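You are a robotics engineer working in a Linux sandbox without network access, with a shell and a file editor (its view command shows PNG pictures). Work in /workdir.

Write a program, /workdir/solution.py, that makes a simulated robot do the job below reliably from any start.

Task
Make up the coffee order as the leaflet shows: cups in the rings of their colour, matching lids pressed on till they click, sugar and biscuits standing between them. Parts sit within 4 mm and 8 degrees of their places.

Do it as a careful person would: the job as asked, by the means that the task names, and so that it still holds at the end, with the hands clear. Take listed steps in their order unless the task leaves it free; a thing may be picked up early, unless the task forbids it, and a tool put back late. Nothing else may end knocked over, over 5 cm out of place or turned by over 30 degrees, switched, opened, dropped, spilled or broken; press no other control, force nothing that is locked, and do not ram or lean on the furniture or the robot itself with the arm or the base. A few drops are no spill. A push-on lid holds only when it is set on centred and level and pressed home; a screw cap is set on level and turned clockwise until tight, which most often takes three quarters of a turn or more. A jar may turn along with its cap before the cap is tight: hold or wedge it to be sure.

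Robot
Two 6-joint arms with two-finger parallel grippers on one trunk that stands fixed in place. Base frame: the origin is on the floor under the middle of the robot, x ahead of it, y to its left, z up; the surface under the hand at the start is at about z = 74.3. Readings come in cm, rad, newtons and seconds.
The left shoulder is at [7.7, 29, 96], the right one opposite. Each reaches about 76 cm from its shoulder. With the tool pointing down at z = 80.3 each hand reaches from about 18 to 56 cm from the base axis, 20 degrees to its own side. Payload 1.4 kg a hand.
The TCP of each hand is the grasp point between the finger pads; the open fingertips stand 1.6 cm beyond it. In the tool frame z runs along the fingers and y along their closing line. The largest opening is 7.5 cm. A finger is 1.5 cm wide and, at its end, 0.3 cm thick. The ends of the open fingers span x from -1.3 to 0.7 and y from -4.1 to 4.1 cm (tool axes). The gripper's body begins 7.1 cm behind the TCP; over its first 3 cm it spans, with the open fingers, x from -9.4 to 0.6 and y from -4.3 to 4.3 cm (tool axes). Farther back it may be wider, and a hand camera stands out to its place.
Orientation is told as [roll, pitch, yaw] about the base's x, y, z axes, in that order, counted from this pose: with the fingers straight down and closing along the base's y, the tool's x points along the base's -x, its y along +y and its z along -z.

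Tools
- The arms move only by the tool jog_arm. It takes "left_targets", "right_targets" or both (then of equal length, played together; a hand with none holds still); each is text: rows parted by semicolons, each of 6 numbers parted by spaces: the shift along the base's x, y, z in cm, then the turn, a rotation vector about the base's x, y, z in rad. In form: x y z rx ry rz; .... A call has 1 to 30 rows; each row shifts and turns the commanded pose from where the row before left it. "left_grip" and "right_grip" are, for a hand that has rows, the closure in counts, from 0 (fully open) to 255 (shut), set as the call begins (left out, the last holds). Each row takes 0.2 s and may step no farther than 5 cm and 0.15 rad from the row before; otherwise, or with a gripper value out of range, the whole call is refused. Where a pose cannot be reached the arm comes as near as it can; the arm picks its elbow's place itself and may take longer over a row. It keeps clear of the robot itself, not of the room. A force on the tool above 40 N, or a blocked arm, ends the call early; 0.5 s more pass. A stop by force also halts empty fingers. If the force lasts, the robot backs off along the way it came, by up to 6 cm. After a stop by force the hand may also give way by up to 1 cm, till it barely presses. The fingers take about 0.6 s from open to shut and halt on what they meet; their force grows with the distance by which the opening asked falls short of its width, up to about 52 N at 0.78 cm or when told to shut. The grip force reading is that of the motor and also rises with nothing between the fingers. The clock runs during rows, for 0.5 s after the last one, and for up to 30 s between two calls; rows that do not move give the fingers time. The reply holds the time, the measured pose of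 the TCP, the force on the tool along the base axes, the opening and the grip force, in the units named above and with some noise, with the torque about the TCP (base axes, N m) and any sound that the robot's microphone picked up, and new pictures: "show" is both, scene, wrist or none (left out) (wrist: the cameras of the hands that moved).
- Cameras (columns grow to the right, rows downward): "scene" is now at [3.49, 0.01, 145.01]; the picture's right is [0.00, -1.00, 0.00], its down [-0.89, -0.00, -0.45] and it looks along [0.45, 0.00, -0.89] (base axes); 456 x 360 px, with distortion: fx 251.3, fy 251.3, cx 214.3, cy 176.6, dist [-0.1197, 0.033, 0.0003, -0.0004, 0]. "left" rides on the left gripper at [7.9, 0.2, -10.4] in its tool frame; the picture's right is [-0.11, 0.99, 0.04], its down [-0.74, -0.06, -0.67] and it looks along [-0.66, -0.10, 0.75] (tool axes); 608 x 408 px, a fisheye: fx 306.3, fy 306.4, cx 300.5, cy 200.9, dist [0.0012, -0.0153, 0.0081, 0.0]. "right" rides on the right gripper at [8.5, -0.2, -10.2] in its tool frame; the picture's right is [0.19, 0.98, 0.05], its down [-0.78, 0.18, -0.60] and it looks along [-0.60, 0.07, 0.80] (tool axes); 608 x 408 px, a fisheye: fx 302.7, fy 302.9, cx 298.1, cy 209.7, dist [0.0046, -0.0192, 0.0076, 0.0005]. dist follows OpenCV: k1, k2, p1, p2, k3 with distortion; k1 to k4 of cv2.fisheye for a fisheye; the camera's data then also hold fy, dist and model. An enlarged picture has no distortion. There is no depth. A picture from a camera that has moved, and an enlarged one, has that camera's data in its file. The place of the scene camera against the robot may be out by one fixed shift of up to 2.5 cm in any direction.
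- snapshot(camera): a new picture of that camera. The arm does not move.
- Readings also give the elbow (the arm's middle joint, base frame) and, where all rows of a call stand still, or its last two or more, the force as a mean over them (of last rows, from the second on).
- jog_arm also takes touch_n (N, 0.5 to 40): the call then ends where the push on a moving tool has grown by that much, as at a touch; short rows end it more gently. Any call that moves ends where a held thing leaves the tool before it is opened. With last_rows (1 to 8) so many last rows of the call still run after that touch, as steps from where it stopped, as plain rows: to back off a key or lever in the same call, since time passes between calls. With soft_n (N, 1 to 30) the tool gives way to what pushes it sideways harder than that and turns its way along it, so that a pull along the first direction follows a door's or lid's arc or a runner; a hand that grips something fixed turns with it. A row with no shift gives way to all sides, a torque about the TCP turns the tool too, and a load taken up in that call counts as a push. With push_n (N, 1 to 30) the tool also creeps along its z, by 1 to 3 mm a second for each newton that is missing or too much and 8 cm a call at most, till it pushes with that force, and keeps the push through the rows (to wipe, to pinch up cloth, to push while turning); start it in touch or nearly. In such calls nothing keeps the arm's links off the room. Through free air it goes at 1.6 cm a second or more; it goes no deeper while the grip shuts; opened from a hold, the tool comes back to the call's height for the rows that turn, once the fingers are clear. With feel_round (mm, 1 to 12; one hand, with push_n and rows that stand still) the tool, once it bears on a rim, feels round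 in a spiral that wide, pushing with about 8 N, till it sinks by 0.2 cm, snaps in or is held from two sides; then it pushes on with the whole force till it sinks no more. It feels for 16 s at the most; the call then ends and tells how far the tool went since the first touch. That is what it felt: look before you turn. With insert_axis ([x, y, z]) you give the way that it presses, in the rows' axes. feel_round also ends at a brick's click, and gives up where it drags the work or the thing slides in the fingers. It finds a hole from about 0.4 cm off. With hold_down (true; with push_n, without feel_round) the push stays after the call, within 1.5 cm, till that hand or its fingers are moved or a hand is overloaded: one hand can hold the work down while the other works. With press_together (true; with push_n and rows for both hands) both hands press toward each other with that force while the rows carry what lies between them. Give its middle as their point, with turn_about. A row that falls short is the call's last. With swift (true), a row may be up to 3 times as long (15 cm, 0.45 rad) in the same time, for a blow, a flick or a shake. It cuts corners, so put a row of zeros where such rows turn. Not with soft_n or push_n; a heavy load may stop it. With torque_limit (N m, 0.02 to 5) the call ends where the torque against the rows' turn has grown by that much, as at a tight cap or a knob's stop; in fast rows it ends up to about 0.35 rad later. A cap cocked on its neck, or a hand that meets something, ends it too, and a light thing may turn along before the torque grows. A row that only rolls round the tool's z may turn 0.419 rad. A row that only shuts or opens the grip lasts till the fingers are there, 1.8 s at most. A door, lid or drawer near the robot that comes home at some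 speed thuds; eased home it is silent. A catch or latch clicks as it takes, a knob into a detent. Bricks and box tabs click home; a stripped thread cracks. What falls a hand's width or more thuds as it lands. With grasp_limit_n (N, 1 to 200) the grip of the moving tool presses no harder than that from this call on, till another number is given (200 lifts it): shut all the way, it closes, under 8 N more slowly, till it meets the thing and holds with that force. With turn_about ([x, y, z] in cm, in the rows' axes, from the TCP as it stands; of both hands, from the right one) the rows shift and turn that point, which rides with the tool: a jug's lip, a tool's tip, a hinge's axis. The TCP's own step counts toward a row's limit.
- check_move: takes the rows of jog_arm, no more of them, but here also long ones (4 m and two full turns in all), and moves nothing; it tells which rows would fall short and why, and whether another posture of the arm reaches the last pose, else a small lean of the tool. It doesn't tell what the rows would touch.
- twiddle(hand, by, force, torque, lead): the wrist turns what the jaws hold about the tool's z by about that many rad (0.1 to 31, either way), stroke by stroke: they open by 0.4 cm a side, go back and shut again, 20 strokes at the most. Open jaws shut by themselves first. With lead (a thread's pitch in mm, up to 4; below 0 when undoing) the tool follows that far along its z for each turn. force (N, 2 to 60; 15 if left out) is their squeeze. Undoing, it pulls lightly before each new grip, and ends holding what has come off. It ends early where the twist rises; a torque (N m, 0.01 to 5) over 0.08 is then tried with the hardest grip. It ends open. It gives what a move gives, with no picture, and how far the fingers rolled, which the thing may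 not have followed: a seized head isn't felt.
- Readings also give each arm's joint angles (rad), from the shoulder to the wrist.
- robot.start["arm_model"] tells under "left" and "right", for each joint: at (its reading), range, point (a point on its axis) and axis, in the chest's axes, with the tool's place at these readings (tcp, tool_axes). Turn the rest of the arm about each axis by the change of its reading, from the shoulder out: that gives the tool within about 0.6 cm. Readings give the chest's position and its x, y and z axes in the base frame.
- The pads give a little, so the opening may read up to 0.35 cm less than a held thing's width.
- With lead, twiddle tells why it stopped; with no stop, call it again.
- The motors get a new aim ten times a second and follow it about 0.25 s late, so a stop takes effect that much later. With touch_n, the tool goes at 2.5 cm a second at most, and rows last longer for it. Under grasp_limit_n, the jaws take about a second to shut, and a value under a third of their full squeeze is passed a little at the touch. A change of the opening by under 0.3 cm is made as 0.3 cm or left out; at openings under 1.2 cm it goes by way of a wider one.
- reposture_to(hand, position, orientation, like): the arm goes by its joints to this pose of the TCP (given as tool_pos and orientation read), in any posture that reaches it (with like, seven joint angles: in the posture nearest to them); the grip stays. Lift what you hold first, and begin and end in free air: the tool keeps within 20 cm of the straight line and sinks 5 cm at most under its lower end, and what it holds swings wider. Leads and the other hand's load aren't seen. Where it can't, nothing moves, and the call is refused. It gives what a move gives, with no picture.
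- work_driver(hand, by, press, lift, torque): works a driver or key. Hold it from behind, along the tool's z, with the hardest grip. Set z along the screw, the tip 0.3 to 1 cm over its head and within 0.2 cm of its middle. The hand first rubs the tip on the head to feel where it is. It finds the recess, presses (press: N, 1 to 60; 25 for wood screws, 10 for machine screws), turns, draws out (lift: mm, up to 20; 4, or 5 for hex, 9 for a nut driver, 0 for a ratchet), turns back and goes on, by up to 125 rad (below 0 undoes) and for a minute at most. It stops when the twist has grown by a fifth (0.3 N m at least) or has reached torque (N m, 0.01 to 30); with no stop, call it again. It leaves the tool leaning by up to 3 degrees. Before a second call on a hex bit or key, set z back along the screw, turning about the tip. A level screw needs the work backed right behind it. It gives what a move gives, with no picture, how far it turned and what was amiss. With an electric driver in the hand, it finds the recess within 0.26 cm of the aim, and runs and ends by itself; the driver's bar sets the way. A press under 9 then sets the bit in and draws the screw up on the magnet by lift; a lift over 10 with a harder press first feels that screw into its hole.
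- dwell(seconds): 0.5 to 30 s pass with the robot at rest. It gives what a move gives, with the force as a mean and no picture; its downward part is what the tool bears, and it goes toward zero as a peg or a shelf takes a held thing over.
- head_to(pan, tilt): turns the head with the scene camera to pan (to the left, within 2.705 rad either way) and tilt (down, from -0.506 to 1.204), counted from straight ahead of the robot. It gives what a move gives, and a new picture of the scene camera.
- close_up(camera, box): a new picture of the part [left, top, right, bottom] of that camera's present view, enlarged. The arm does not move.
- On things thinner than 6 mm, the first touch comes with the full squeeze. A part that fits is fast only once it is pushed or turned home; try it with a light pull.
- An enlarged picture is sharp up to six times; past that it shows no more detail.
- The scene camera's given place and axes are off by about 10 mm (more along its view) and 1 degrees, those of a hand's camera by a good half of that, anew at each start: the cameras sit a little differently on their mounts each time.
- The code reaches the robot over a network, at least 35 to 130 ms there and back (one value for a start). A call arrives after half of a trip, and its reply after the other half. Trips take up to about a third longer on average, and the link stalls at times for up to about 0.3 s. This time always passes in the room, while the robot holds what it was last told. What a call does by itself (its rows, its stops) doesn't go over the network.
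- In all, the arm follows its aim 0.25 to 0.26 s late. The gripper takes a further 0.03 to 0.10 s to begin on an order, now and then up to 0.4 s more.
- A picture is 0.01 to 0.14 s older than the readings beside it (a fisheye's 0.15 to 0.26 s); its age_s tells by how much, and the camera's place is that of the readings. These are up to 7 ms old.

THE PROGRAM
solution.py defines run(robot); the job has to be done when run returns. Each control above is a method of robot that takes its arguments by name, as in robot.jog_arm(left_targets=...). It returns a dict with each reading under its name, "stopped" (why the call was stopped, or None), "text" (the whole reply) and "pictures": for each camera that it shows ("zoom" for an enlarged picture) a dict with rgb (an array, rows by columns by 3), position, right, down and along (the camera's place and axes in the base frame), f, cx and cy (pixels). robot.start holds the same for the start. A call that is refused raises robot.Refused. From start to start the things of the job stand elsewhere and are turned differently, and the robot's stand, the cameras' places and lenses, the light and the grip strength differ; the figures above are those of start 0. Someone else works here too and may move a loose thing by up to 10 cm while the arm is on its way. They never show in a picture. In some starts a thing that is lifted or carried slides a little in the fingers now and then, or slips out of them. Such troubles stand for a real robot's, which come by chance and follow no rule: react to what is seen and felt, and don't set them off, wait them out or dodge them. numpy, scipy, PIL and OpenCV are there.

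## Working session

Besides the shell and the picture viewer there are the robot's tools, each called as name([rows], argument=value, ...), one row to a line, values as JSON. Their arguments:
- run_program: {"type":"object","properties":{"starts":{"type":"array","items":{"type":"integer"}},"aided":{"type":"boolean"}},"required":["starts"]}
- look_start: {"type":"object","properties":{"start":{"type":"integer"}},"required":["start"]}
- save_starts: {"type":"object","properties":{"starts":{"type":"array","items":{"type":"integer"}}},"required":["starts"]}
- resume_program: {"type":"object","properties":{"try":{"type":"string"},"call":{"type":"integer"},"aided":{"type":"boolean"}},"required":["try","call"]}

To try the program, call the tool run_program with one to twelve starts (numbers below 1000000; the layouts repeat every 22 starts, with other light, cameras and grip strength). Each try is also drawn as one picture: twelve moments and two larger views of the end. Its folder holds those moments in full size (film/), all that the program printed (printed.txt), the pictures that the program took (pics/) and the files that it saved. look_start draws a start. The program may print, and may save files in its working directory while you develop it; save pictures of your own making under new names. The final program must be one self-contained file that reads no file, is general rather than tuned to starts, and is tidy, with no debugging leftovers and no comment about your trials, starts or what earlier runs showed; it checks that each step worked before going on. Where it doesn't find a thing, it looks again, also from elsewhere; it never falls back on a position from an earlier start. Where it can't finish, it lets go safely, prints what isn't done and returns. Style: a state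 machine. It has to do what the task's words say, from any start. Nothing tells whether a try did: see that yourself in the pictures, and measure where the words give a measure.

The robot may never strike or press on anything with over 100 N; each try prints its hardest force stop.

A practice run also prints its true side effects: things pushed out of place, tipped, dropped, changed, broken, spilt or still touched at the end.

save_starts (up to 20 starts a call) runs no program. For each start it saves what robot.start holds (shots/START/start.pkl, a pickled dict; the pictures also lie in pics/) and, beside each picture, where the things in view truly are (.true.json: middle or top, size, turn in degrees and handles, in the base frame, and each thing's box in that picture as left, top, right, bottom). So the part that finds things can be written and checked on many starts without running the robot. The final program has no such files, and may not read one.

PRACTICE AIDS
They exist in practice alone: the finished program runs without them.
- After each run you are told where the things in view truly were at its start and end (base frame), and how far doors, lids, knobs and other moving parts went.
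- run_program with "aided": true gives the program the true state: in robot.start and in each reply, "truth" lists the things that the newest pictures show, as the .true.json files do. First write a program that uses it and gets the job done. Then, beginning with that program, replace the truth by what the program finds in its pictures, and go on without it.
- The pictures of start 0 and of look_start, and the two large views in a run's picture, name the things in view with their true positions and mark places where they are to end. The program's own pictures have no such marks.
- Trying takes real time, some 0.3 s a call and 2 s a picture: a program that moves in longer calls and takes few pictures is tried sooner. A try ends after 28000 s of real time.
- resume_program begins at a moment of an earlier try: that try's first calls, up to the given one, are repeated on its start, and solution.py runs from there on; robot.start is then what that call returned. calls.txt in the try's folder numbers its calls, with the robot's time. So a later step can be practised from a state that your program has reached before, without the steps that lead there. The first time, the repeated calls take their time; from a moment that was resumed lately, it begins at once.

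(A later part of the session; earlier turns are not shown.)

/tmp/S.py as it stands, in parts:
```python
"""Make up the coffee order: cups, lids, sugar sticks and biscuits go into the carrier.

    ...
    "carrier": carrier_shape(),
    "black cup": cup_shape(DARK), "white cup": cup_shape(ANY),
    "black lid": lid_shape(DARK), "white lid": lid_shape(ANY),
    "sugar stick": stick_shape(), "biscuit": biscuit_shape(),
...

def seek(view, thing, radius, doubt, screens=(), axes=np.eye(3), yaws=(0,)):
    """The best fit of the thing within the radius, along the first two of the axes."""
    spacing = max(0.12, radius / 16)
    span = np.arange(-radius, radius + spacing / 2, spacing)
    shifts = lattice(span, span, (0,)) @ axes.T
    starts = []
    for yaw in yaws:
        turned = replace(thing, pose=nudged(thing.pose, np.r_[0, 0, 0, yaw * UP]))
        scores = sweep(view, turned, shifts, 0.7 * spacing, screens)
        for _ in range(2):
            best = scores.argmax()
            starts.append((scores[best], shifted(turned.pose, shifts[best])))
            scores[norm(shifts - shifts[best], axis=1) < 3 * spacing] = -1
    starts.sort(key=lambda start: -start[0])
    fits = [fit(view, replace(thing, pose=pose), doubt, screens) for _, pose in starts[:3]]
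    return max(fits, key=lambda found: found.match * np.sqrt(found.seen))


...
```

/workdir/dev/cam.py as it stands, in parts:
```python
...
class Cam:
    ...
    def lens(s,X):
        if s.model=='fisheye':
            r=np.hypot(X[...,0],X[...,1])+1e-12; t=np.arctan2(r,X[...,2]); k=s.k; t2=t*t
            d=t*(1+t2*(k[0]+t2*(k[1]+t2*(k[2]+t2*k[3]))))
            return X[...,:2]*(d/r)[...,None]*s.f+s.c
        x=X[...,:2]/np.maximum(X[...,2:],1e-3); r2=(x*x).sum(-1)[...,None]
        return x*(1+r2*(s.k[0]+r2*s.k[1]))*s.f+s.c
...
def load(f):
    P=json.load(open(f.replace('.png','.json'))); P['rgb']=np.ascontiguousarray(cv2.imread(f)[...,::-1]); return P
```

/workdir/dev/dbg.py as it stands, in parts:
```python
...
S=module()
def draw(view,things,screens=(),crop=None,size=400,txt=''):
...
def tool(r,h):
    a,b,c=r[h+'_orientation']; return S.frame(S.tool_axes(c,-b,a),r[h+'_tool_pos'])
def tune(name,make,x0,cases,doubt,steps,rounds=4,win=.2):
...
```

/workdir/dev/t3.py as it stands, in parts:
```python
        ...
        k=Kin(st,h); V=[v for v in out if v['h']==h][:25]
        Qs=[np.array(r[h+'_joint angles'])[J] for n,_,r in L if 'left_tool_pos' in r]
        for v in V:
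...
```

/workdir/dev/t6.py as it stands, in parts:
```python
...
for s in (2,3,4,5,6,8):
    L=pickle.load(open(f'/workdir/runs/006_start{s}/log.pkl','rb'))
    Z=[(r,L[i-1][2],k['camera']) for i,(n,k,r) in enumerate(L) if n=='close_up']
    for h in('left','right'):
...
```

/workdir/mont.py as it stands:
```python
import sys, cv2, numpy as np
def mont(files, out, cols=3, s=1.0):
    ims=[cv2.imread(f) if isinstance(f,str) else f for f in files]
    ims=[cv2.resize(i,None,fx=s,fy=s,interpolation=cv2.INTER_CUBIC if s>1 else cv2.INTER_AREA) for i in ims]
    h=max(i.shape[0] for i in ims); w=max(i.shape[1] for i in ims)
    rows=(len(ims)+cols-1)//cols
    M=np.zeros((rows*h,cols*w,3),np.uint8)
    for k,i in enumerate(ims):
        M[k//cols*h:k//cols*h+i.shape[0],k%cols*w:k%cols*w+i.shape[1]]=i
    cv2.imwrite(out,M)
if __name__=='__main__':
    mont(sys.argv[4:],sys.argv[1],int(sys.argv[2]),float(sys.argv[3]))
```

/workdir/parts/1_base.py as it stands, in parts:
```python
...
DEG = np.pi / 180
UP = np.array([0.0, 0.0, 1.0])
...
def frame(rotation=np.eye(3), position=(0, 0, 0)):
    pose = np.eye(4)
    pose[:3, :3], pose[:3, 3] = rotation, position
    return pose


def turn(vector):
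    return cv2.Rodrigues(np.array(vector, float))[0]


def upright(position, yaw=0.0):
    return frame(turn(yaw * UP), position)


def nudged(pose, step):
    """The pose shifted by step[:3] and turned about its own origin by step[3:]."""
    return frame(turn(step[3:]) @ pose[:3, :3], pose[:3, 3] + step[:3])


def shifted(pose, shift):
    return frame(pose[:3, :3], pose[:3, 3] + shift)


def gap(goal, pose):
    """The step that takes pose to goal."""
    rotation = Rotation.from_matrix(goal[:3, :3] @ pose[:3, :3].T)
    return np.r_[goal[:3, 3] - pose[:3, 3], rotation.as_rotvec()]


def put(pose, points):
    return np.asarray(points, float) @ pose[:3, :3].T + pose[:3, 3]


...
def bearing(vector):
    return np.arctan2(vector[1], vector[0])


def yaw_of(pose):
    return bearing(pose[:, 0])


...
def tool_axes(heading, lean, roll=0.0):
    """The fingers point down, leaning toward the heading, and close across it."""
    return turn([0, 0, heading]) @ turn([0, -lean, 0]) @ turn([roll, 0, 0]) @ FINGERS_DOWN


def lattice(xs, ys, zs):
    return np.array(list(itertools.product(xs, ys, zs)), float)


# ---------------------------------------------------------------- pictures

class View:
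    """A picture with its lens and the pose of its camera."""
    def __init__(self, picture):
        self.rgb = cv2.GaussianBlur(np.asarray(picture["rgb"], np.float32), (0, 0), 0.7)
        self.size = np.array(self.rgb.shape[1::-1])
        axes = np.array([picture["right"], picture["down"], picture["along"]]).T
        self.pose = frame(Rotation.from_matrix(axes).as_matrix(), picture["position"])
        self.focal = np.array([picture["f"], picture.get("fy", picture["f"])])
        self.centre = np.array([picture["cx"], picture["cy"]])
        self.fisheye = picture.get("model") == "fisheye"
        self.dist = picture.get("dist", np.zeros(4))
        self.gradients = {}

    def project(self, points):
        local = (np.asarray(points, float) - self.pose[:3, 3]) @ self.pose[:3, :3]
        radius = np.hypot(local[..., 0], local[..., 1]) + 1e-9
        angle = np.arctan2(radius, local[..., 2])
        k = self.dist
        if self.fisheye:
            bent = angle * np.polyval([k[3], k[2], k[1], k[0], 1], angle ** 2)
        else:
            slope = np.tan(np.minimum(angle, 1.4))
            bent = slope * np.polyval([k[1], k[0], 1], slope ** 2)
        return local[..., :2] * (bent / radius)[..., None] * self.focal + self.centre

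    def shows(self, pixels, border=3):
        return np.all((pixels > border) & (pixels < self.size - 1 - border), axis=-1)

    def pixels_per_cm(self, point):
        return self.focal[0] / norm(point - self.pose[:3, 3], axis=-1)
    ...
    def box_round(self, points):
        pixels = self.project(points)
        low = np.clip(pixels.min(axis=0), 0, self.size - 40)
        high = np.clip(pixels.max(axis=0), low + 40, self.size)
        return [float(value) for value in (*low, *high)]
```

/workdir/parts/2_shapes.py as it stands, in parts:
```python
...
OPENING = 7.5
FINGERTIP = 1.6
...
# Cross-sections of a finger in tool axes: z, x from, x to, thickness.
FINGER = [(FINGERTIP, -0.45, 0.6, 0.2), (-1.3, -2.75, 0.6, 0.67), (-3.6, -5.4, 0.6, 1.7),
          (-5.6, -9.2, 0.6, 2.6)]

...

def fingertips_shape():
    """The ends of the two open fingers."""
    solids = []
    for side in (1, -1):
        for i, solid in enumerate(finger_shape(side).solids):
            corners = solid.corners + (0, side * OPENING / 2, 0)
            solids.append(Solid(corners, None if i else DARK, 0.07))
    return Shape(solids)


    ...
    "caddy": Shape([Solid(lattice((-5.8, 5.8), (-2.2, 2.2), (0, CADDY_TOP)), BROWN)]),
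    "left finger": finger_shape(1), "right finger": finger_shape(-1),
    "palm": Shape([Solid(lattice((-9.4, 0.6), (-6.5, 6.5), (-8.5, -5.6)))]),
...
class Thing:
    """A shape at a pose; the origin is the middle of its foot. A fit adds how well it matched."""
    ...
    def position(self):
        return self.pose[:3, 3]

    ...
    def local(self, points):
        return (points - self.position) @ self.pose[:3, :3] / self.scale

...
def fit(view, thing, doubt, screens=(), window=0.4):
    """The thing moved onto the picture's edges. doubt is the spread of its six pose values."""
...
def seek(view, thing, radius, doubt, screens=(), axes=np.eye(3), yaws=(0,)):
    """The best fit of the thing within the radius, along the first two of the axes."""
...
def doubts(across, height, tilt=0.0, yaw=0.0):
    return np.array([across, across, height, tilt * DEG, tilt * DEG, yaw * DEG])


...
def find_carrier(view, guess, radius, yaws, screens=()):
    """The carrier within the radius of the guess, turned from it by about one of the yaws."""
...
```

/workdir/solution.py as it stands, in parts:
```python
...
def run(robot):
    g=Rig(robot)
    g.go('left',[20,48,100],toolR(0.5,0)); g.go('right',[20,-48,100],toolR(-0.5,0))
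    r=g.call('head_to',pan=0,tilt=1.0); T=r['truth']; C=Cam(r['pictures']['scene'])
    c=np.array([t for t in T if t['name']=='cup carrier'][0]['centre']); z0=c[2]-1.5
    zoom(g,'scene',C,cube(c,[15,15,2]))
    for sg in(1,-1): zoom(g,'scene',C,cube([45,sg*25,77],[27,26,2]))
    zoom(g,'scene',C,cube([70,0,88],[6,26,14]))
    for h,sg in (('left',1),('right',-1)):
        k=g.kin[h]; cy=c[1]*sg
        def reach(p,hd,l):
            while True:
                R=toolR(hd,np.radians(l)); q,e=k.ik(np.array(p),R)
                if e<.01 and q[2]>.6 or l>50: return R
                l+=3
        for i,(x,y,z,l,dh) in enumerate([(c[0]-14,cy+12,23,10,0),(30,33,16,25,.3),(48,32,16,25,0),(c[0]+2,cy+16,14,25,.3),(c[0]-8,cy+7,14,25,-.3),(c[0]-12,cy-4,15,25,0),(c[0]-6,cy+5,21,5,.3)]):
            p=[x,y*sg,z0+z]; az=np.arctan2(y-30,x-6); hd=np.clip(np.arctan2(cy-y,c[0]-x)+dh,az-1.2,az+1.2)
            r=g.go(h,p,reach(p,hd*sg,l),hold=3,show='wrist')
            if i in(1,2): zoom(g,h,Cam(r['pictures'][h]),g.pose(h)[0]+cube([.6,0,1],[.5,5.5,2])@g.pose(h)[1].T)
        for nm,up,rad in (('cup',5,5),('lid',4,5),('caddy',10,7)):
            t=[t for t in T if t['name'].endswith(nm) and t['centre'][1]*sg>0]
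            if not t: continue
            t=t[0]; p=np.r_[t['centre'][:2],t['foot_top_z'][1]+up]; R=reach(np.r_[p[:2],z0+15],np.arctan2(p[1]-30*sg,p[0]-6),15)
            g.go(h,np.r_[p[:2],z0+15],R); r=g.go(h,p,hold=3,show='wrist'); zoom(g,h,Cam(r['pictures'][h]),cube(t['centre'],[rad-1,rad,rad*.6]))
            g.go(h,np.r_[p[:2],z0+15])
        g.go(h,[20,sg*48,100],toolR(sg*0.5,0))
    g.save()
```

View /workdir/v/a.png

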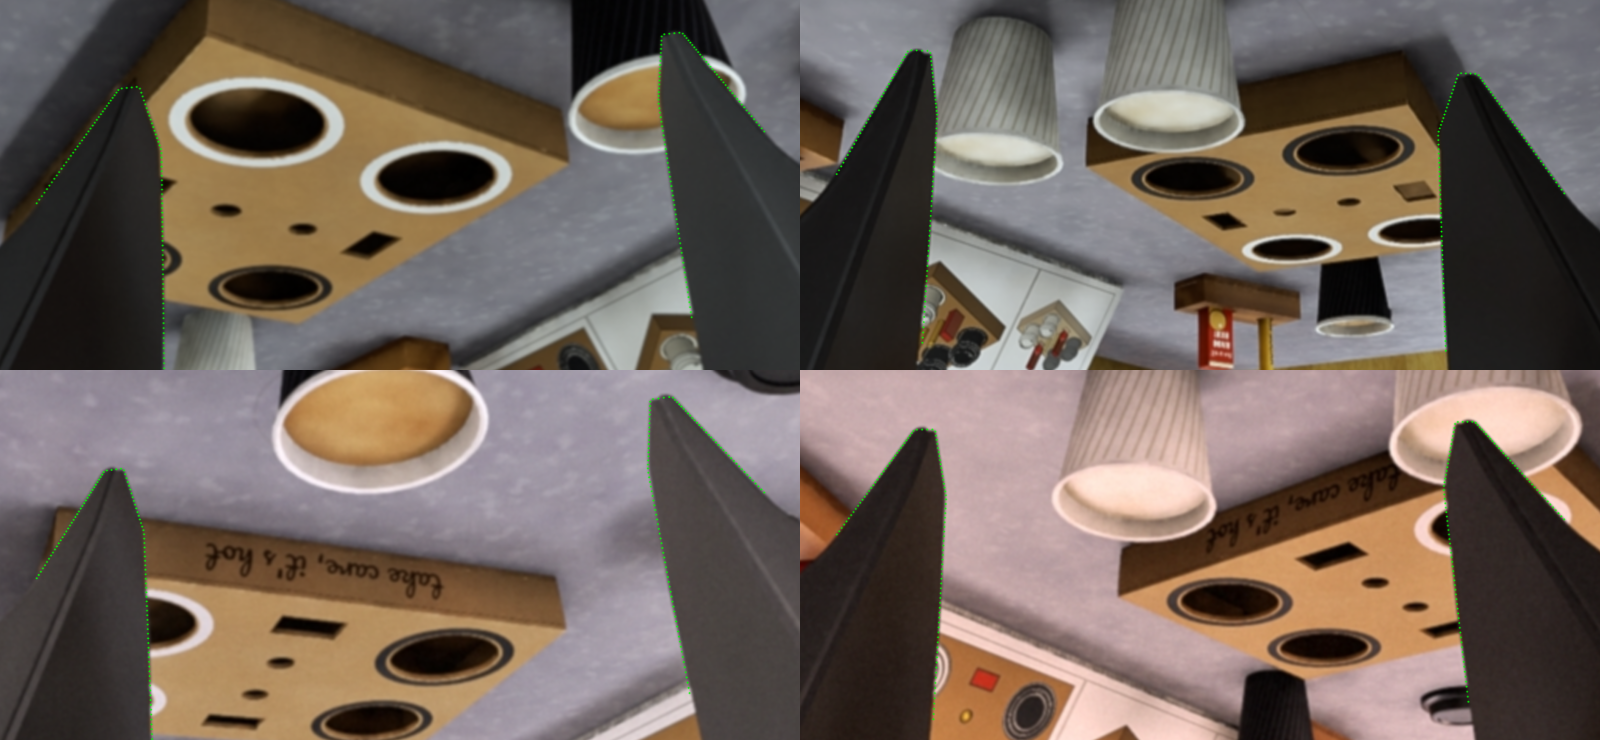

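```bash
cd /workdir; python3 - <<'E'
import re
s=open('parts/2_shapes.py').read()
s=s.replace("FINGER = [(FINGERTIP, -0.45, 0.6, 0.2), (-1.3, -2.75, 0.6, 0.67), (-3.6, -5.4, 0.6, 1.7),\n          (-5.6, -9.2, 0.6, 2.6)]","FINGER = [(FINGERTIP, -0.57, 0.6, 0.285), (-1.0, -2.6, 0.72, 0.66), (-3.6, -5.4, 0.7, 1.7),\n          (-5.6, -9.2, 0.6, 2.6)]")
open('parts/2_shapes.py','w').write(s)
s=open('parts/1_base.py').read()
a=s.index("        radius = np.hypot(local"); b=s.index("    def shows")
s=s[:a]+'''        k = self.dist
        if self.fisheye:
            radius = norm(local[..., :2], axis=-1, keepdims=True) + 1e-9
            angle = np.arctan2(radius, local[..., 2:])
            flat = local[..., :2] / radius * angle * np.polyval([*k[3::-1], 1], angle ** 2)
        else:
            flat = local[..., :2] / np.maximum(local[..., 2:], 0.1)
            if k[0]:
                flat = flat * np.polyval([k[1], k[0], 1], (flat ** 2).sum(axis=-1, keepdims=True))
        return flat * self.focal + self.centre

'''+s[b:]
open('parts/1_base.py','w').write(s)
E
cat > parts/3_arm.py <<'E'
# ---------------------------------------------------------------- the robot

SHOULDER = np.array([6.0, 30.0, 96.0])
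# From each joint to the next, and the axis of each joint, with the forearm level and ahead.
LINKS = np.array([(2, 0, 0), (0, 0, 26.4), (24.5, 0, 6), (7.4, 0, 0), (0, 0, 0), (16.63, 0, -4.4)])
AXES = np.eye(3)[[2, 1, 1, 1, 2, 0]]
TOOL_AHEAD = turn([0, np.pi / 2, 0])
WRIST_LIMITS = np.array([1.536, 1.536, 2.059])
# Spread of an arm's errors: joint offsets, joint gains, sag, its base and its camera's turn.
ARM_DOUBT = np.r_[np.array([1.5, 2.5, 2.5, 3, 2, 3]) * DEG, [0.015] * 6,
                  np.array([0.02, 0.02, 0.05]) * DEG, doubts(1.5, 0.8, 1, 0.5), [0.5 * DEG] * 3]
HEAD_DOUBT = doubts(1.6, 2.0, 1, 1)


def counts(width):
    return int(round(255 * (1 - np.clip(width / OPENING, 0, 1))))


class Link:
    """The robot's controls, with its newest readings."""

    def __init__(self, robot):
        self.robot = robot
        self.readings = robot.start

    def call(self, control, **arguments):
        reply = getattr(self.robot, control)(**arguments)
        if "left_tool_pos" in reply:
            self.readings = reply
        return reply

    def picture(self, camera, box=None):
        if box is None:
            return View(self.call("snapshot", camera=camera)["pictures"][camera])
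        return View(self.call("close_up", camera=camera, box=box)["pictures"]["zoom"])


class Head:
    """The scene camera."""

    def __init__(self, link):
        self.link = link
        self.doubt, self.errors = HEAD_DOUBT, np.zeros(6)
        self.lens = View(link.readings["pictures"]["scene"])

    def turn_to(self, pan, tilt):
        self.lens = self.corrected(View(self.link.call("head_to", pan=pan, tilt=tilt)["pictures"]["scene"]))

    def camera_pose(self, told):
        return nudged(told, self.errors)

    def corrected(self, view):
        view.pose = self.camera_pose(view.told)
        return view

    def look(self, points=None):
        box = None if points is None else self.corrected(self.lens).box_round(points)
        return self.corrected(self.link.picture("scene", box))


class Arm:
    """One arm with its hand camera. Poses are true ones, unless they are called told."""

    def __init__(self, link, name):
        self.link, self.name = link, name
        self.side = 1 if name == "left" else -1
        self.shoulder = SHOULDER * (1, self.side, 1)
        self.doubt, self.errors = ARM_DOUBT, np.zeros(len(ARM_DOUBT))
        self.lens = View(link.readings["pictures"][name])
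        self.told_mount = inv(self.told_pose()) @ self.lens.told
        self.mount = self.told_mount
        self.fingertips_match = 0.0

    # kinematics

    def joints(self, told):
        """The joint angles of a told pose, and the cm of reach that are left."""
        axes = told[:3, :3] @ TOOL_AHEAD.T
        wrist = told[:3, 3] - axes @ LINKS[5] - self.shoulder
        swing = bearing(wrist)
        pitch, bend, roll = Rotation.from_matrix(turn(-swing * UP) @ axes).as_euler("YZX")
        out, _, up = turn(-swing * UP) @ wrist - LINKS[0] - turn([0, pitch, 0]) @ LINKS[3]
        upper, fore, span = norm(LINKS[1]), norm(LINKS[2]), np.hypot(out, up)
        fold = np.arccos(np.clip((span ** 2 - upper ** 2 - fore ** 2) / (2 * upper * fore), -1, 1))
        lift = np.arctan2(out, up) - np.arctan2(fore * np.sin(fold), upper + fore * np.cos(fold))
        elbow = fold - np.arctan2(LINKS[2, 0], LINKS[2, 2])
        return np.array([swing, lift, elbow, pitch - lift - elbow, bend, roll]), upper + fore - span

    def chain(self, angles):
        """The tool's pose and the joints' places, from the shoulder."""
        axes, places = np.eye(3), [np.zeros(3)]
        for angle, axis, link in zip(angles, AXES, LINKS):
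            axes = axes @ turn(angle * axis)
            places.append(places[-1] + axes @ link)
        return frame(axes @ TOOL_AHEAD, places[-1]), np.array(places)

    def true_pose(self, told):
        offset, gain, sag, base = np.split(self.errors[:-3], [6, 12, 15])
        angles, _ = self.joints(told)
        plain, places = self.chain(angles)
        levers = ((places[5] + places[6]) / 2 - places[1:4]) @ turn(angles[0] * UP)[:, 0]
        bent, _ = self.chain(angles * (1 + gain) + offset + np.r_[0, sag * levers, 0, 0])
        stand = frame(position=self.shoulder)
        return nudged(stand, base) @ bent @ inv(stand @ plain) @ told

    def told_for(self, pose):
        told = pose
        for _ in range(3):
            told = nudged(told, gap(pose, self.true_pose(told)))
        return told

    def slack(self, pose):
        """About how many cm the pose lies inside what the arm can take."""
        angles, reach = self.joints(nudged(pose, gap(pose, self.true_pose(pose))))
        return min(reach, 12 * (WRIST_LIMITS - abs(angles[3:])).min(), 12 * (1.48 - angles[2]))

    # senses

    def reading(self, what):
        return self.link.readings[f"{self.name}_{what}"]

    def told_pose(self):
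        roll, pitch, yaw = self.reading("orientation")
        return frame(tool_axes(yaw, -pitch, roll), self.reading("tool_pos"))

    def pose(self):
        return self.true_pose(self.told_pose())

    def width(self):
        return self.reading("gripper_width")

    def camera_in_tool(self):
        return frame(turn(self.errors[-3:])) @ self.mount

    def camera_pose(self, told):
        return self.true_pose(told @ inv(self.told_mount)) @ self.camera_in_tool()

    def look(self, points=None):
        """The hand camera's whole picture, or an enlarged one round the points."""
        self.lens.pose = self.pose() @ self.camera_in_tool()
        view = self.link.picture(self.name, None if points is None else self.lens.box_round(points))
        view.pose = self.camera_pose(view.told)
        return view

    def parts(self):
        """The fingers and the palm, as things that hide others."""
        pose, half = self.pose(), self.width() / 2
        return [Thing("left finger", shifted(pose, half * pose[:3, 1])),
                Thing("right finger", shifted(pose, -half * pose[:3, 1])), Thing("palm", pose)]

    def find_fingertips(self):
        """Learn from the open fingertips in the picture how the camera sits on the hand."""
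        view = self.look(put(self.pose(), lattice((-1, 1.5), (-5.8, 5.8), (-1, 2.6))))
        view.pose = self.told_mount
        doubt = doubts(0.7, 0.7, 0.4, 0.4)
        tips = seek(view, Thing("fingertips", np.eye(4)), 1.8, doubt, axes=view.pose[:3, :3])
        if tips.match > self.fingertips_match:
            self.fingertips_match, self.mount = tips.match, inv(tips.pose) @ self.told_mount

    # moves

    def play(self, rows, width=None, **options):
        options[f"{self.name}_targets"] = ";".join(" ".join(f"{v:.5f}" for v in row) for row in rows)
        if width is not None:
            options[f"{self.name}_grip"] = counts(width)
        return self.link.call("jog_arm", **options)

    def step(self, step, pace=4.0, rest=1, **options):
        """Move by the step, easing in and out, at up to pace cm a row, and rest so many rows."""
        count = int(np.ceil(1.5 * max(norm(step[:3]) / pace, norm(step[3:]) / 0.13, 0.01)))
        along = np.linspace(0, 1, count + 1)
        rows = list(np.outer(np.diff(along ** 2 * (3 - 2 * along)), step)) + [np.zeros(6)] * rest
        for first in range(0, len(rows), 30):
            reply = self.play(rows[first:first + 30], **options)
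            if reply["stopped"]:
                break
        return reply

    def move(self, goal, **options):
        return self.step(gap(self.told_for(goal), self.told_pose()), **options)


class Calibration:
    """Finds the errors of the arms and the head, and the carrier's place and scale."""

    def __init__(self, carrier):
        self.carrier = carrier
        self.sightings = []

    def add(self, owner, view, found):
        spread = 4 * inv(found.information) + np.diag(doubts(0.08, 0.08, 0.12, 0.12) ** 2)
        self.sightings.append((owner, view.told, view.pose, found, np.linalg.cholesky(inv(spread)).T))

    def misfits(self):
        rows = []
        for owner, told, assumed, found, weight in self.sightings:
            relative = inv(owner.camera_pose(told)) @ self.carrier.pose
            relative[:3, 3] *= found.scale / self.carrier.scale
            rows.append(weight @ gap(assumed @ relative, found.pose))
        return np.array(rows)

    def solve(self):
        """Fit all errors to the sightings; gives the worst misfit in standard deviations."""
        owners = list(dict.fromkeys(sighting[0] for sighting in self.sightings))
        ends = np.cumsum([5] + [len(owner.doubt) for owner in owners])

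        def residuals(values):
            self.carrier = Thing("carrier", upright(values[:3], values[3] * DEG), values[4] / 50)
            for owner, part in zip(owners, np.split(values, ends)[1:]):
                owner.errors = part * owner.doubt
            return np.r_[self.misfits().ravel(), values[5:], (self.carrier.scale - 1) / 0.1]

        start = np.r_[self.carrier.position, yaw_of(self.carrier.pose) / DEG, 50 * self.carrier.scale,
                      np.concatenate([owner.errors / owner.doubt for owner in owners])]
        residuals(least_squares(residuals, start, max_nfev=5).x)
        return abs(self.misfits()).max()


E
sed -i 's/        self.pose = frame(Rotation.from_matrix(axes).as_matrix(), picture\["position"\])/        self.told = self.pose = frame(Rotation.from_matrix(axes).as_matrix(), picture["position"])/' parts/1_base.py
cat > dev/t7.py <<'E'
from dbg import *
import time
class Fake: pass
def replay(s,verbose=False):
    L=pickle.load(open(f'/workdir/runs/006_start{s}/log.pkl','rb'))
    R=Fake(); R.start=L[0][2]; link=S.Link(R); arms={h:S.Arm(link,h) for h in('left','right')}; head=S.Head(link)
    Z=[(r,L[i-1][2],k['camera']) for i,(n,k,r) in enumerate(L) if n=='close_up']
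    for h,a in arms.items():
        for r,pr,_ in [z for z in Z if z[2]==h][:2]:
            R.close_up=lambda **k:r; link.readings=pr; a.find_fingertips()
    v=S.View(L[3][2]['pictures']['scene']); t0=time.time()
    c=S.find_carrier(v,S.Thing('carrier',S.upright([42,0,74])),24,np.arange(0,360,6)*S.DEG); 
    v=S.View(Z[0][0]['pictures']['zoom']); c2=S.fit(v,c,S.doubts(2,2,4,4)); print('scene',c.match,c2.match,c2.position,time.time()-t0)
    k=(v.pose[2,3]-74)/(v.pose[2,3]-c2.position[2])
    cal=S.Calibration(S.Thing('carrier',S.upright(v.pose[:3,3]+k*(c2.position-v.pose[:3,3]),S.yaw_of(c2.pose)),k)); cal.add(head,v,c2)
    for h,a in arms.items():
        for r in [r for n,k,r in L if n=='jog_arm' and h in r['pictures']][:7]:
            link.readings=r; R.snapshot=lambda **k:r; v=a.look()
            f=S.find_carrier(v,cal.carrier,7,np.array([-5,0,5])*S.DEG,a.parts())
            g=S.gap(f.pose,cal.carrier.pose)*[1,1,1,57,57,57]; m=0
            if f.match>.55: cal.add(a,v,f); m=cal.solve()
            if verbose: print(h,'%.2f'%f.match,f.seen,g,'%.1f %.4f'%(m,cal.carrier.scale))
    t=L[3][2]['truth'][0]
    print(s,'scale %.4f true %.4f'%(cal.carrier.scale,(t['size'][0]+t['size'][1])/42.4),cal.carrier.position-[*t['centre'][:2],t['foot_top_z'][0]],'mis %.1f'%m,[round(a.fingertips_match,2) for a in arms.values()],time.time()-t0)
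    V={'scene':[head.corrected(S.View(z[0]['pictures']['zoom'])) for z in Z[:3]]}
    for h,a in arms.items():
        V[h]=[]
        for r,pr,_ in [z for z in Z if z[2]==h][2:]:
            link.readings=pr; v=S.View(r['pictures']['zoom']); v.pose=a.camera_pose(v.told); V[h].append((v,a.parts(),pr['truth']))
    return V,cal.carrier,L[3][2]['truth']
if __name__=='__main__':
    pickle.dump({s:replay(s,s in(2,5)) for s in (2,3,4,5,6,8)},open('/tmp/cal.pkl','wb'))
E
cd dev; time python3 t7.py
```

```text
scene 0.946927374301676 1.0 [44.64  5.29 69.57] 0.9392609596252441
left 0.96 305 [-0.67 -0.97 -0.73 -2.78  0.   -0.82] 0.2 0.9843
left 0.96 265 [-0.21 -0.19  0.64  0.66 -0.62  0.04] 0.5 0.9476
left 0.95 254 [-0.36 -0.11  0.03  0.12 -0.32 -0.02] 0.3 0.9318
left 0.96 293 [-0.07  0.03  0.11 -0.04  0.07  0.05] 0.4 0.9289
left 0.97 329 [ 0.05 -0.04  0.02 -0.05 -0.02  0.05] 0.4 0.9288
left 0.98 345 [ 0.25  0.04 -0.07  0.02 -0.13 -0.01] 0.7 0.9279
left 0.95 319 [0.04 0.15 0.02 0.2  0.14 0.31] 1.2 0.9275
right 1.00 347 [ 1.25  0.83  0.02  0.44 -1.25 -1.37] 1.2 0.9270
right 0.83 261 [-0.15  0.55 -0.32  0.59  1.37 -0.24] 1.2 0.9268
right 0.88 207 [-0.39  0.18 -0.09  0.06  0.26  0.17] 1.2 0.9248
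right 0.98 333 [ 0.01  0.17  0.03  0.44 -0.02 -0.16] 1.2 0.9248
right 0.99 348 [-0.08  0.05 -0.04  0.01  0.04 -0.09] 1.2 0.9252
right 0.99 345 [-0.04 -0.08 -0.03 -0.34  0.12 -0.25] 1.2 0.9253
right 0.99 354 [ 0.19 -0.08  0.    0.15 -0.06 -0.17] 1.2 0.9234
2 scale 0.9234 true 0.9269 [-0.32 -0.41  0.18] mis 1.2 [np.float64(0.83), np.float64(0.95)] 9.564629554748535
scene 0.8603351955307262 0.9916201117318436 [45.79  1.91 70.74] 0.9144322872161865
3 scale 0.9522 true 0.9552 [ 0.47  0.73 -0.26] mis 1.1 [np.float64(0.93), np.float64(0.94)] 9.315757751464844
scene 0.9413407821229051 0.9859943977591037 [34.47  2.33 75.91] 0.9259433746337891
4 scale 0.9993 true 1.0000 [ 1.02 -0.17  0.02] mis 0.7 [np.float64(0.98), np.float64(0.9)] 10.09697937965393
scene 0.9078212290502793 1.0 [47.87  9.76 71.06] 0.8838825225830078
left 0.97 327 [ 0.3  -1.96  1.43 -1.9  -2.17 -0.58] 0.2 0.9608
left 0.95 277 [-0.2   0.59  0.05  0.58 -0.66  0.17] 0.4 0.9679
left 0.97 292 [ 0.17 -0.07 -0.05 -0.08 -0.4   0.13] 0.5 0.9680
left 0.95 301 [ 0.22  0.08  0.1  -0.2  -0.1   0.04] 0.7 0.9724
left 0.97 325 [-0.4   0.45  0.13 -0.05  0.18  0.04] 1.5 0.9700
left 1.00 334 [-0.87 -0.64  0.12  0.31 -0.73  0.3 ] 2.8 0.9884
left 0.96 320 [-0.2   0.28  0.01 -0.06  0.29  0.27] 2.9 0.9904
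right 0.96 333 [-2.   -0.34 -2.81  0.7   5.52  1.69] 2.9 0.9912
right 0.36 86 [ 4.79 -1.72 -2.17 -4.87 -5.48 -8.36] 0.0 0.9912
right 0.37 83 [ 0.11 -7.41  1.05 -3.23  0.32  0.18] 0.0 0.9912
right 0.99 318 [-0.34  0.88  1.12  0.71 -1.15 -0.05] 2.9 0.9826
right 1.00 346 [0.17 0.19 0.31 0.33 0.11 0.17] 2.9 0.9806
right 1.00 355 [-0.6  -0.69 -0.54  0.47  1.02 -0.02] 2.9 0.9708
right 1.00 335 [ 0.42 -0.08 -0.01  0.47 -0.21 -0.17] 2.9 0.9664
5 scale 0.9664 true 0.9458 [0.24 0.73 0.27] mis 2.9 [np.float64(0.64), np.float64(0.96)] 7.780399799346924
scene 0.8798882681564246 1.0 [55.1  -5.03 69.17] 0.9140615463256836
6 scale 0.9454 true 0.9434 [ 1.19 -0.44  0.35] mis 1.3 [np.float64(0.93), np.float64(0.47)] 9.376406192779541
scene 0.9553072625698324 0.9860335195530726 [35.43  1.25 79.37] 0.9170236587524414
8 scale 1.0741 true 1.0755 [ 0.8  -0.07 -0.03] mis 1.1 [np.float64(0.93), np.float64(0.97)] 9.804306268692017
real	0m57.800s
user	1m10.915s
sys	0m0.364s
```

```bash
cd /workdir; cat > dev/t8.py <<'E'
from dbg import *
ims=[]
for s,h in ((5,'left'),(6,'right')):
    L=pickle.load(open(f'/workdir/runs/006_start{s}/log.pkl','rb'))
    Z=[(r,L[i-1][2],k['camera']) for i,(n,k,r) in enumerate(L) if n=='close_up']
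    for r,pr,_ in [z for z in Z if z[2]==h][:2]:
        v=S.View(r['pictures']['zoom']); v.pose=S.inv(tool(pr,h))@v.pose
        t=S.seek(v,S.Thing('fingertips',np.eye(4)),1.8,S.doubts(.7,.7,.4,.4),axes=v.pose[:3,:3]); print(t.match,t.position)
        ims.append(draw(v,[t],size=400))
    if s==5: print([r['truth'][0]['centre'] for n,k,r in L if 'truth' in r and r['truth'] and r['truth'][0]['name']=='cup carrier'][::4])
    if s==5:
        for n,k,r in L:
            if n=='jog_arm' and 'left' in r['pictures']: print(r['left_joint angles'],r['left_tool_pos'],[x for x in r if 'reach' in x])
mont(ims,'/workdir/v/a.png',4)
E
cd dev; python3 t8.py
```

```text
0.6047619047619047 [-0.07  0.1   0.08]
0.6666666666666666 [-0.12 -0.99  0.26]
[[46.0, 8.2, 75.1], [46.0, 8.2, 75.1], [46.0, 8.2, 75.1], [46.0, 8.2, 75.1], [46.0, 8.2, 75.1], [46.0, 8.2, 75.1], [46.0, 8.2, 75.1], [46.0, 8.2, 75.1], [46.0, 8.2, 75.1], [46.0, 8.2, 75.1], [46.0, 8.2, 75.1]]
[0.38, 0.026, 0.0, 1.843, 1.11, 1.513, -0.312] [31.79, 20.08, 96.48] []
[-0.229, -0.215, 0.0, 2.354, 0.737, 1.229, -0.878] [29.85, 33.06, 89.55] []
[-0.122, 0.518, 0.0, 1.484, 0.995, 1.157, -1.237] [47.97, 32.27, 89.89] []
[0.066, 0.559, 0.0, 1.506, 0.939, 1.155, -1.241] [48.02, 24.29, 87.75] []
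[0.374, 0.206, 0.0, 2.04, 0.543, 1.307, -0.599] [38.03, 15.38, 87.32] []
[0.815, 0.36, 0.0, 1.775, 0.808, 1.963, 1.094] [34.11, 4.19, 88.57] []
[0.452, 0.506, 0.0, 1.309, 1.232, 1.578, 0.063] [40.05, 13.27, 94.62] []
[0.204, -0.094, 0.0, 2.457, 0.513, 1.574, -0.003] [28.59, 25.37, 84.75] []
[-0.34, 0.211, 0.0, 2.398, 0.265, 1.567, -0.009] [31.65, 39.09, 79.4] []
0.4075829383886256 [-1.55  0.77 -1.07]
0.43333333333333335 [0.31 0.12 0.05]
```

View /workdir/v/a.png

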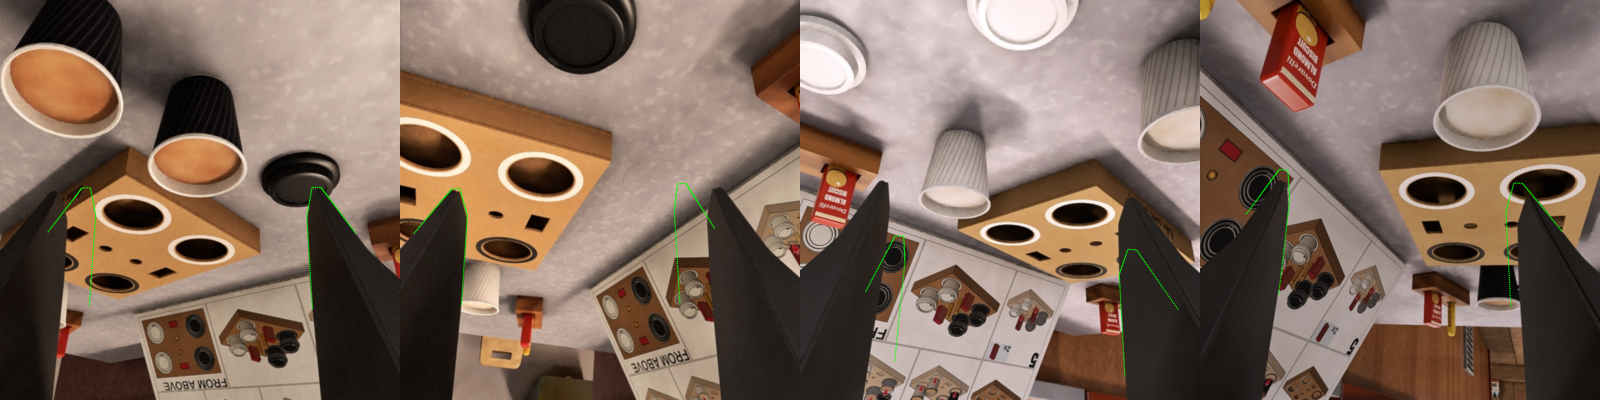

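```bash
cd /workdir; cat > dev/ed.py <<'E'
def sub(f,a,b,n=1):
    f='/workdir/parts/'+[x for x in __import__('os').listdir('/workdir/parts') if x.startswith(str(f))][0]
    s=open(f).read(); assert s.count(a)>=1,('missing',a); assert n==0 or s.count(a)==n,('count',s.count(a),a); open(f,'w').write(s.replace(a,b))
def span(f,a,b,new):
    f='/workdir/parts/'+[x for x in __import__('os').listdir('/workdir/parts') if x.startswith(str(f))][0]
    s=open(f).read(); i=s.index(a); j=s.index(b,i+1) if b else len(s); open(f,'w').write(s[:i]+new+s[j:])
E
cd dev; python3 - <<'E'
from ed import *
span(2,"def seek(","    starts = []",'''def seek(view, thing, radius, doubt, screens=(), axes=np.eye(3), depths=(0,), yaws=(0,)):
    """The best fit within the radius along the first two axes, at depths along the third."""
    spacing = max(0.12, radius / 16)
    span = np.arange(-radius, radius + spacing / 2, spacing)
    shifts = lattice(span, span, depths) @ axes.T
''')
sub(3,"tips = seek(view, Thing(\"fingertips\", np.eye(4)), 1.8, doubt, axes=view.pose[:3, :3])","tips = seek(view, Thing(\"fingertips\", np.eye(4)), 2.0, doubt, axes=view.pose[:3, :3],\n                    depths=np.arange(-3, 3.1, 0.3))")
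sub(3,"lattice((-1, 1.5), (-5.8, 5.8), (-1, 2.6))","lattice((-1, 1.5), (-6.2, 6.2), (-1, 2.6))")
E
export OMP_NUM_THREADS=1; python3 t7.py | grep scale
cat > t9.py <<'E'
from dbg import *
D=pickle.load(open('/tmp/cal.pkl','rb'))
NM={'black piccolo cup':'black cup','white piccolo cup':'white cup','black piccolo lid':'black lid','white piccolo lid':'white lid','wrapped biscuit':'biscuit','sugar stick':'sugar stick','sugar caddy':'caddy'}
def true_things(T,car):
    t0=[t for t in T if t['name']=='cup carrier'][0]; M=S.upright(car.position)@S.inv(S.upright([*t0['centre'][:2],t0['foot_top_z'][0]])); o=[]
    for t in T:
        if t['name'] in NM:
            z=t0['foot_top_z'][0]+(.6*car.scale if NM[t['name']] in('biscuit','sugar stick') else 0)
            o.append(S.Thing(NM[t['name']],M@S.upright([*t['centre'][:2],z],t.get('yaw',0)*S.DEG),car.scale))
    return o
def cases():
    C={}
    for s,(V,car,T) in D.items():
        car=S.replace(car,scale=(T[0]['size'][0]+T[0]['size'][1])/42.4)
        for h in('left','right'):
            for v,parts,_ in V[h]:
                for t in true_things(T,car):
                    if S.norm((t.position-parts[2].position)[:2])<4.5 and not(s==3 and t.name=='black cup'):
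                        sc=parts+[x for x in true_things(T,car) if S.norm(x.position-t.position)>.1]
                        f=S.seek(v,t,1.2,S.doubts(1,.4,0,5),sc); C.setdefault(t.kind,[]).append([v,f,sc]); f.true=t
    return C
if __name__=='__main__':
    C=cases(); ims=[]
    for k,c in C.items():
        print(k,[('%.2f'%f.match,(f.position-f.true.position).round(2).tolist()) for v,f,sc in c])
        ims+=[draw(v,[f],sc,crop=1.2) for v,f,sc in c[:3 if k!='caddy' else 1]]
    mont(ims[:12],'/workdir/v/a.png',4)
E
python3 t9.py
```

```text
2 scale 0.9234 true 0.9269 [-0.32 -0.41  0.18] mis 1.2 [np.float64(0.83), np.float64(0.95)] 10.209141731262207
3 scale 0.9521 true 0.9552 [ 0.47  0.73 -0.26] mis 1.1 [np.float64(0.93), np.float64(0.94)] 10.154141664505005
4 scale 0.9993 true 1.0000 [ 1.02 -0.17  0.02] mis 0.7 [np.float64(0.98), np.float64(0.9)] 10.642810821533203
5 scale 0.9450 true 0.9458 [0.   0.11 0.22] mis 1.6 [np.float64(0.94), np.float64(0.96)] 8.094056367874146
6 scale 0.9408 true 0.9434 [ 1.19 -0.31 -0.02] mis 1.0 [np.float64(0.93), np.float64(0.88)] 10.540758609771729
8 scale 1.0742 true 1.0755 [ 0.8  -0.07 -0.03] mis 1.1 [np.float64(0.93), np.float64(0.98)] 10.312093734741211
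cup [('0.98', [-0.09, 0.01, 0.07]), ('0.84', [-0.0, -0.1, 0.02]), ('0.75', [0.11, -0.22, 0.0]), ('0.93', [-0.12, 0.2, 0.08]), ('0.73', [-0.21, -0.14, 0.08]), ('0.88', [-0.09, 0.16, 0.11]), ('0.77', [-0.08, -0.06, 0.1]), ('0.90', [0.16, 0.14, 0.07]), ('0.64', [0.13, 0.07, -0.37]), ('0.80', [-0.31, 0.06, 0.09]), ('0.78', [-0.03, -0.23, 0.03])]
lid [('0.83', [0.05, 0.05, -0.01]), ('0.83', [0.02, -0.07, -0.04]), ('0.83', [-0.26, 0.24, -0.08]), ('0.87', [0.37, -0.15, -0.05]), ('0.79', [-0.11, 0.24, -0.03]), ('0.83', [-0.02, 0.09, 0.05]), ('0.83', [-0.0, -0.12, 0.03]), ('0.81', [0.19, 0.17, -0.01]), ('0.83', [-0.04, 0.08, -0.07]), ('0.83', [-0.28, 0.12, -0.03]), ('0.87', [0.08, -0.15, -0.05])]
```

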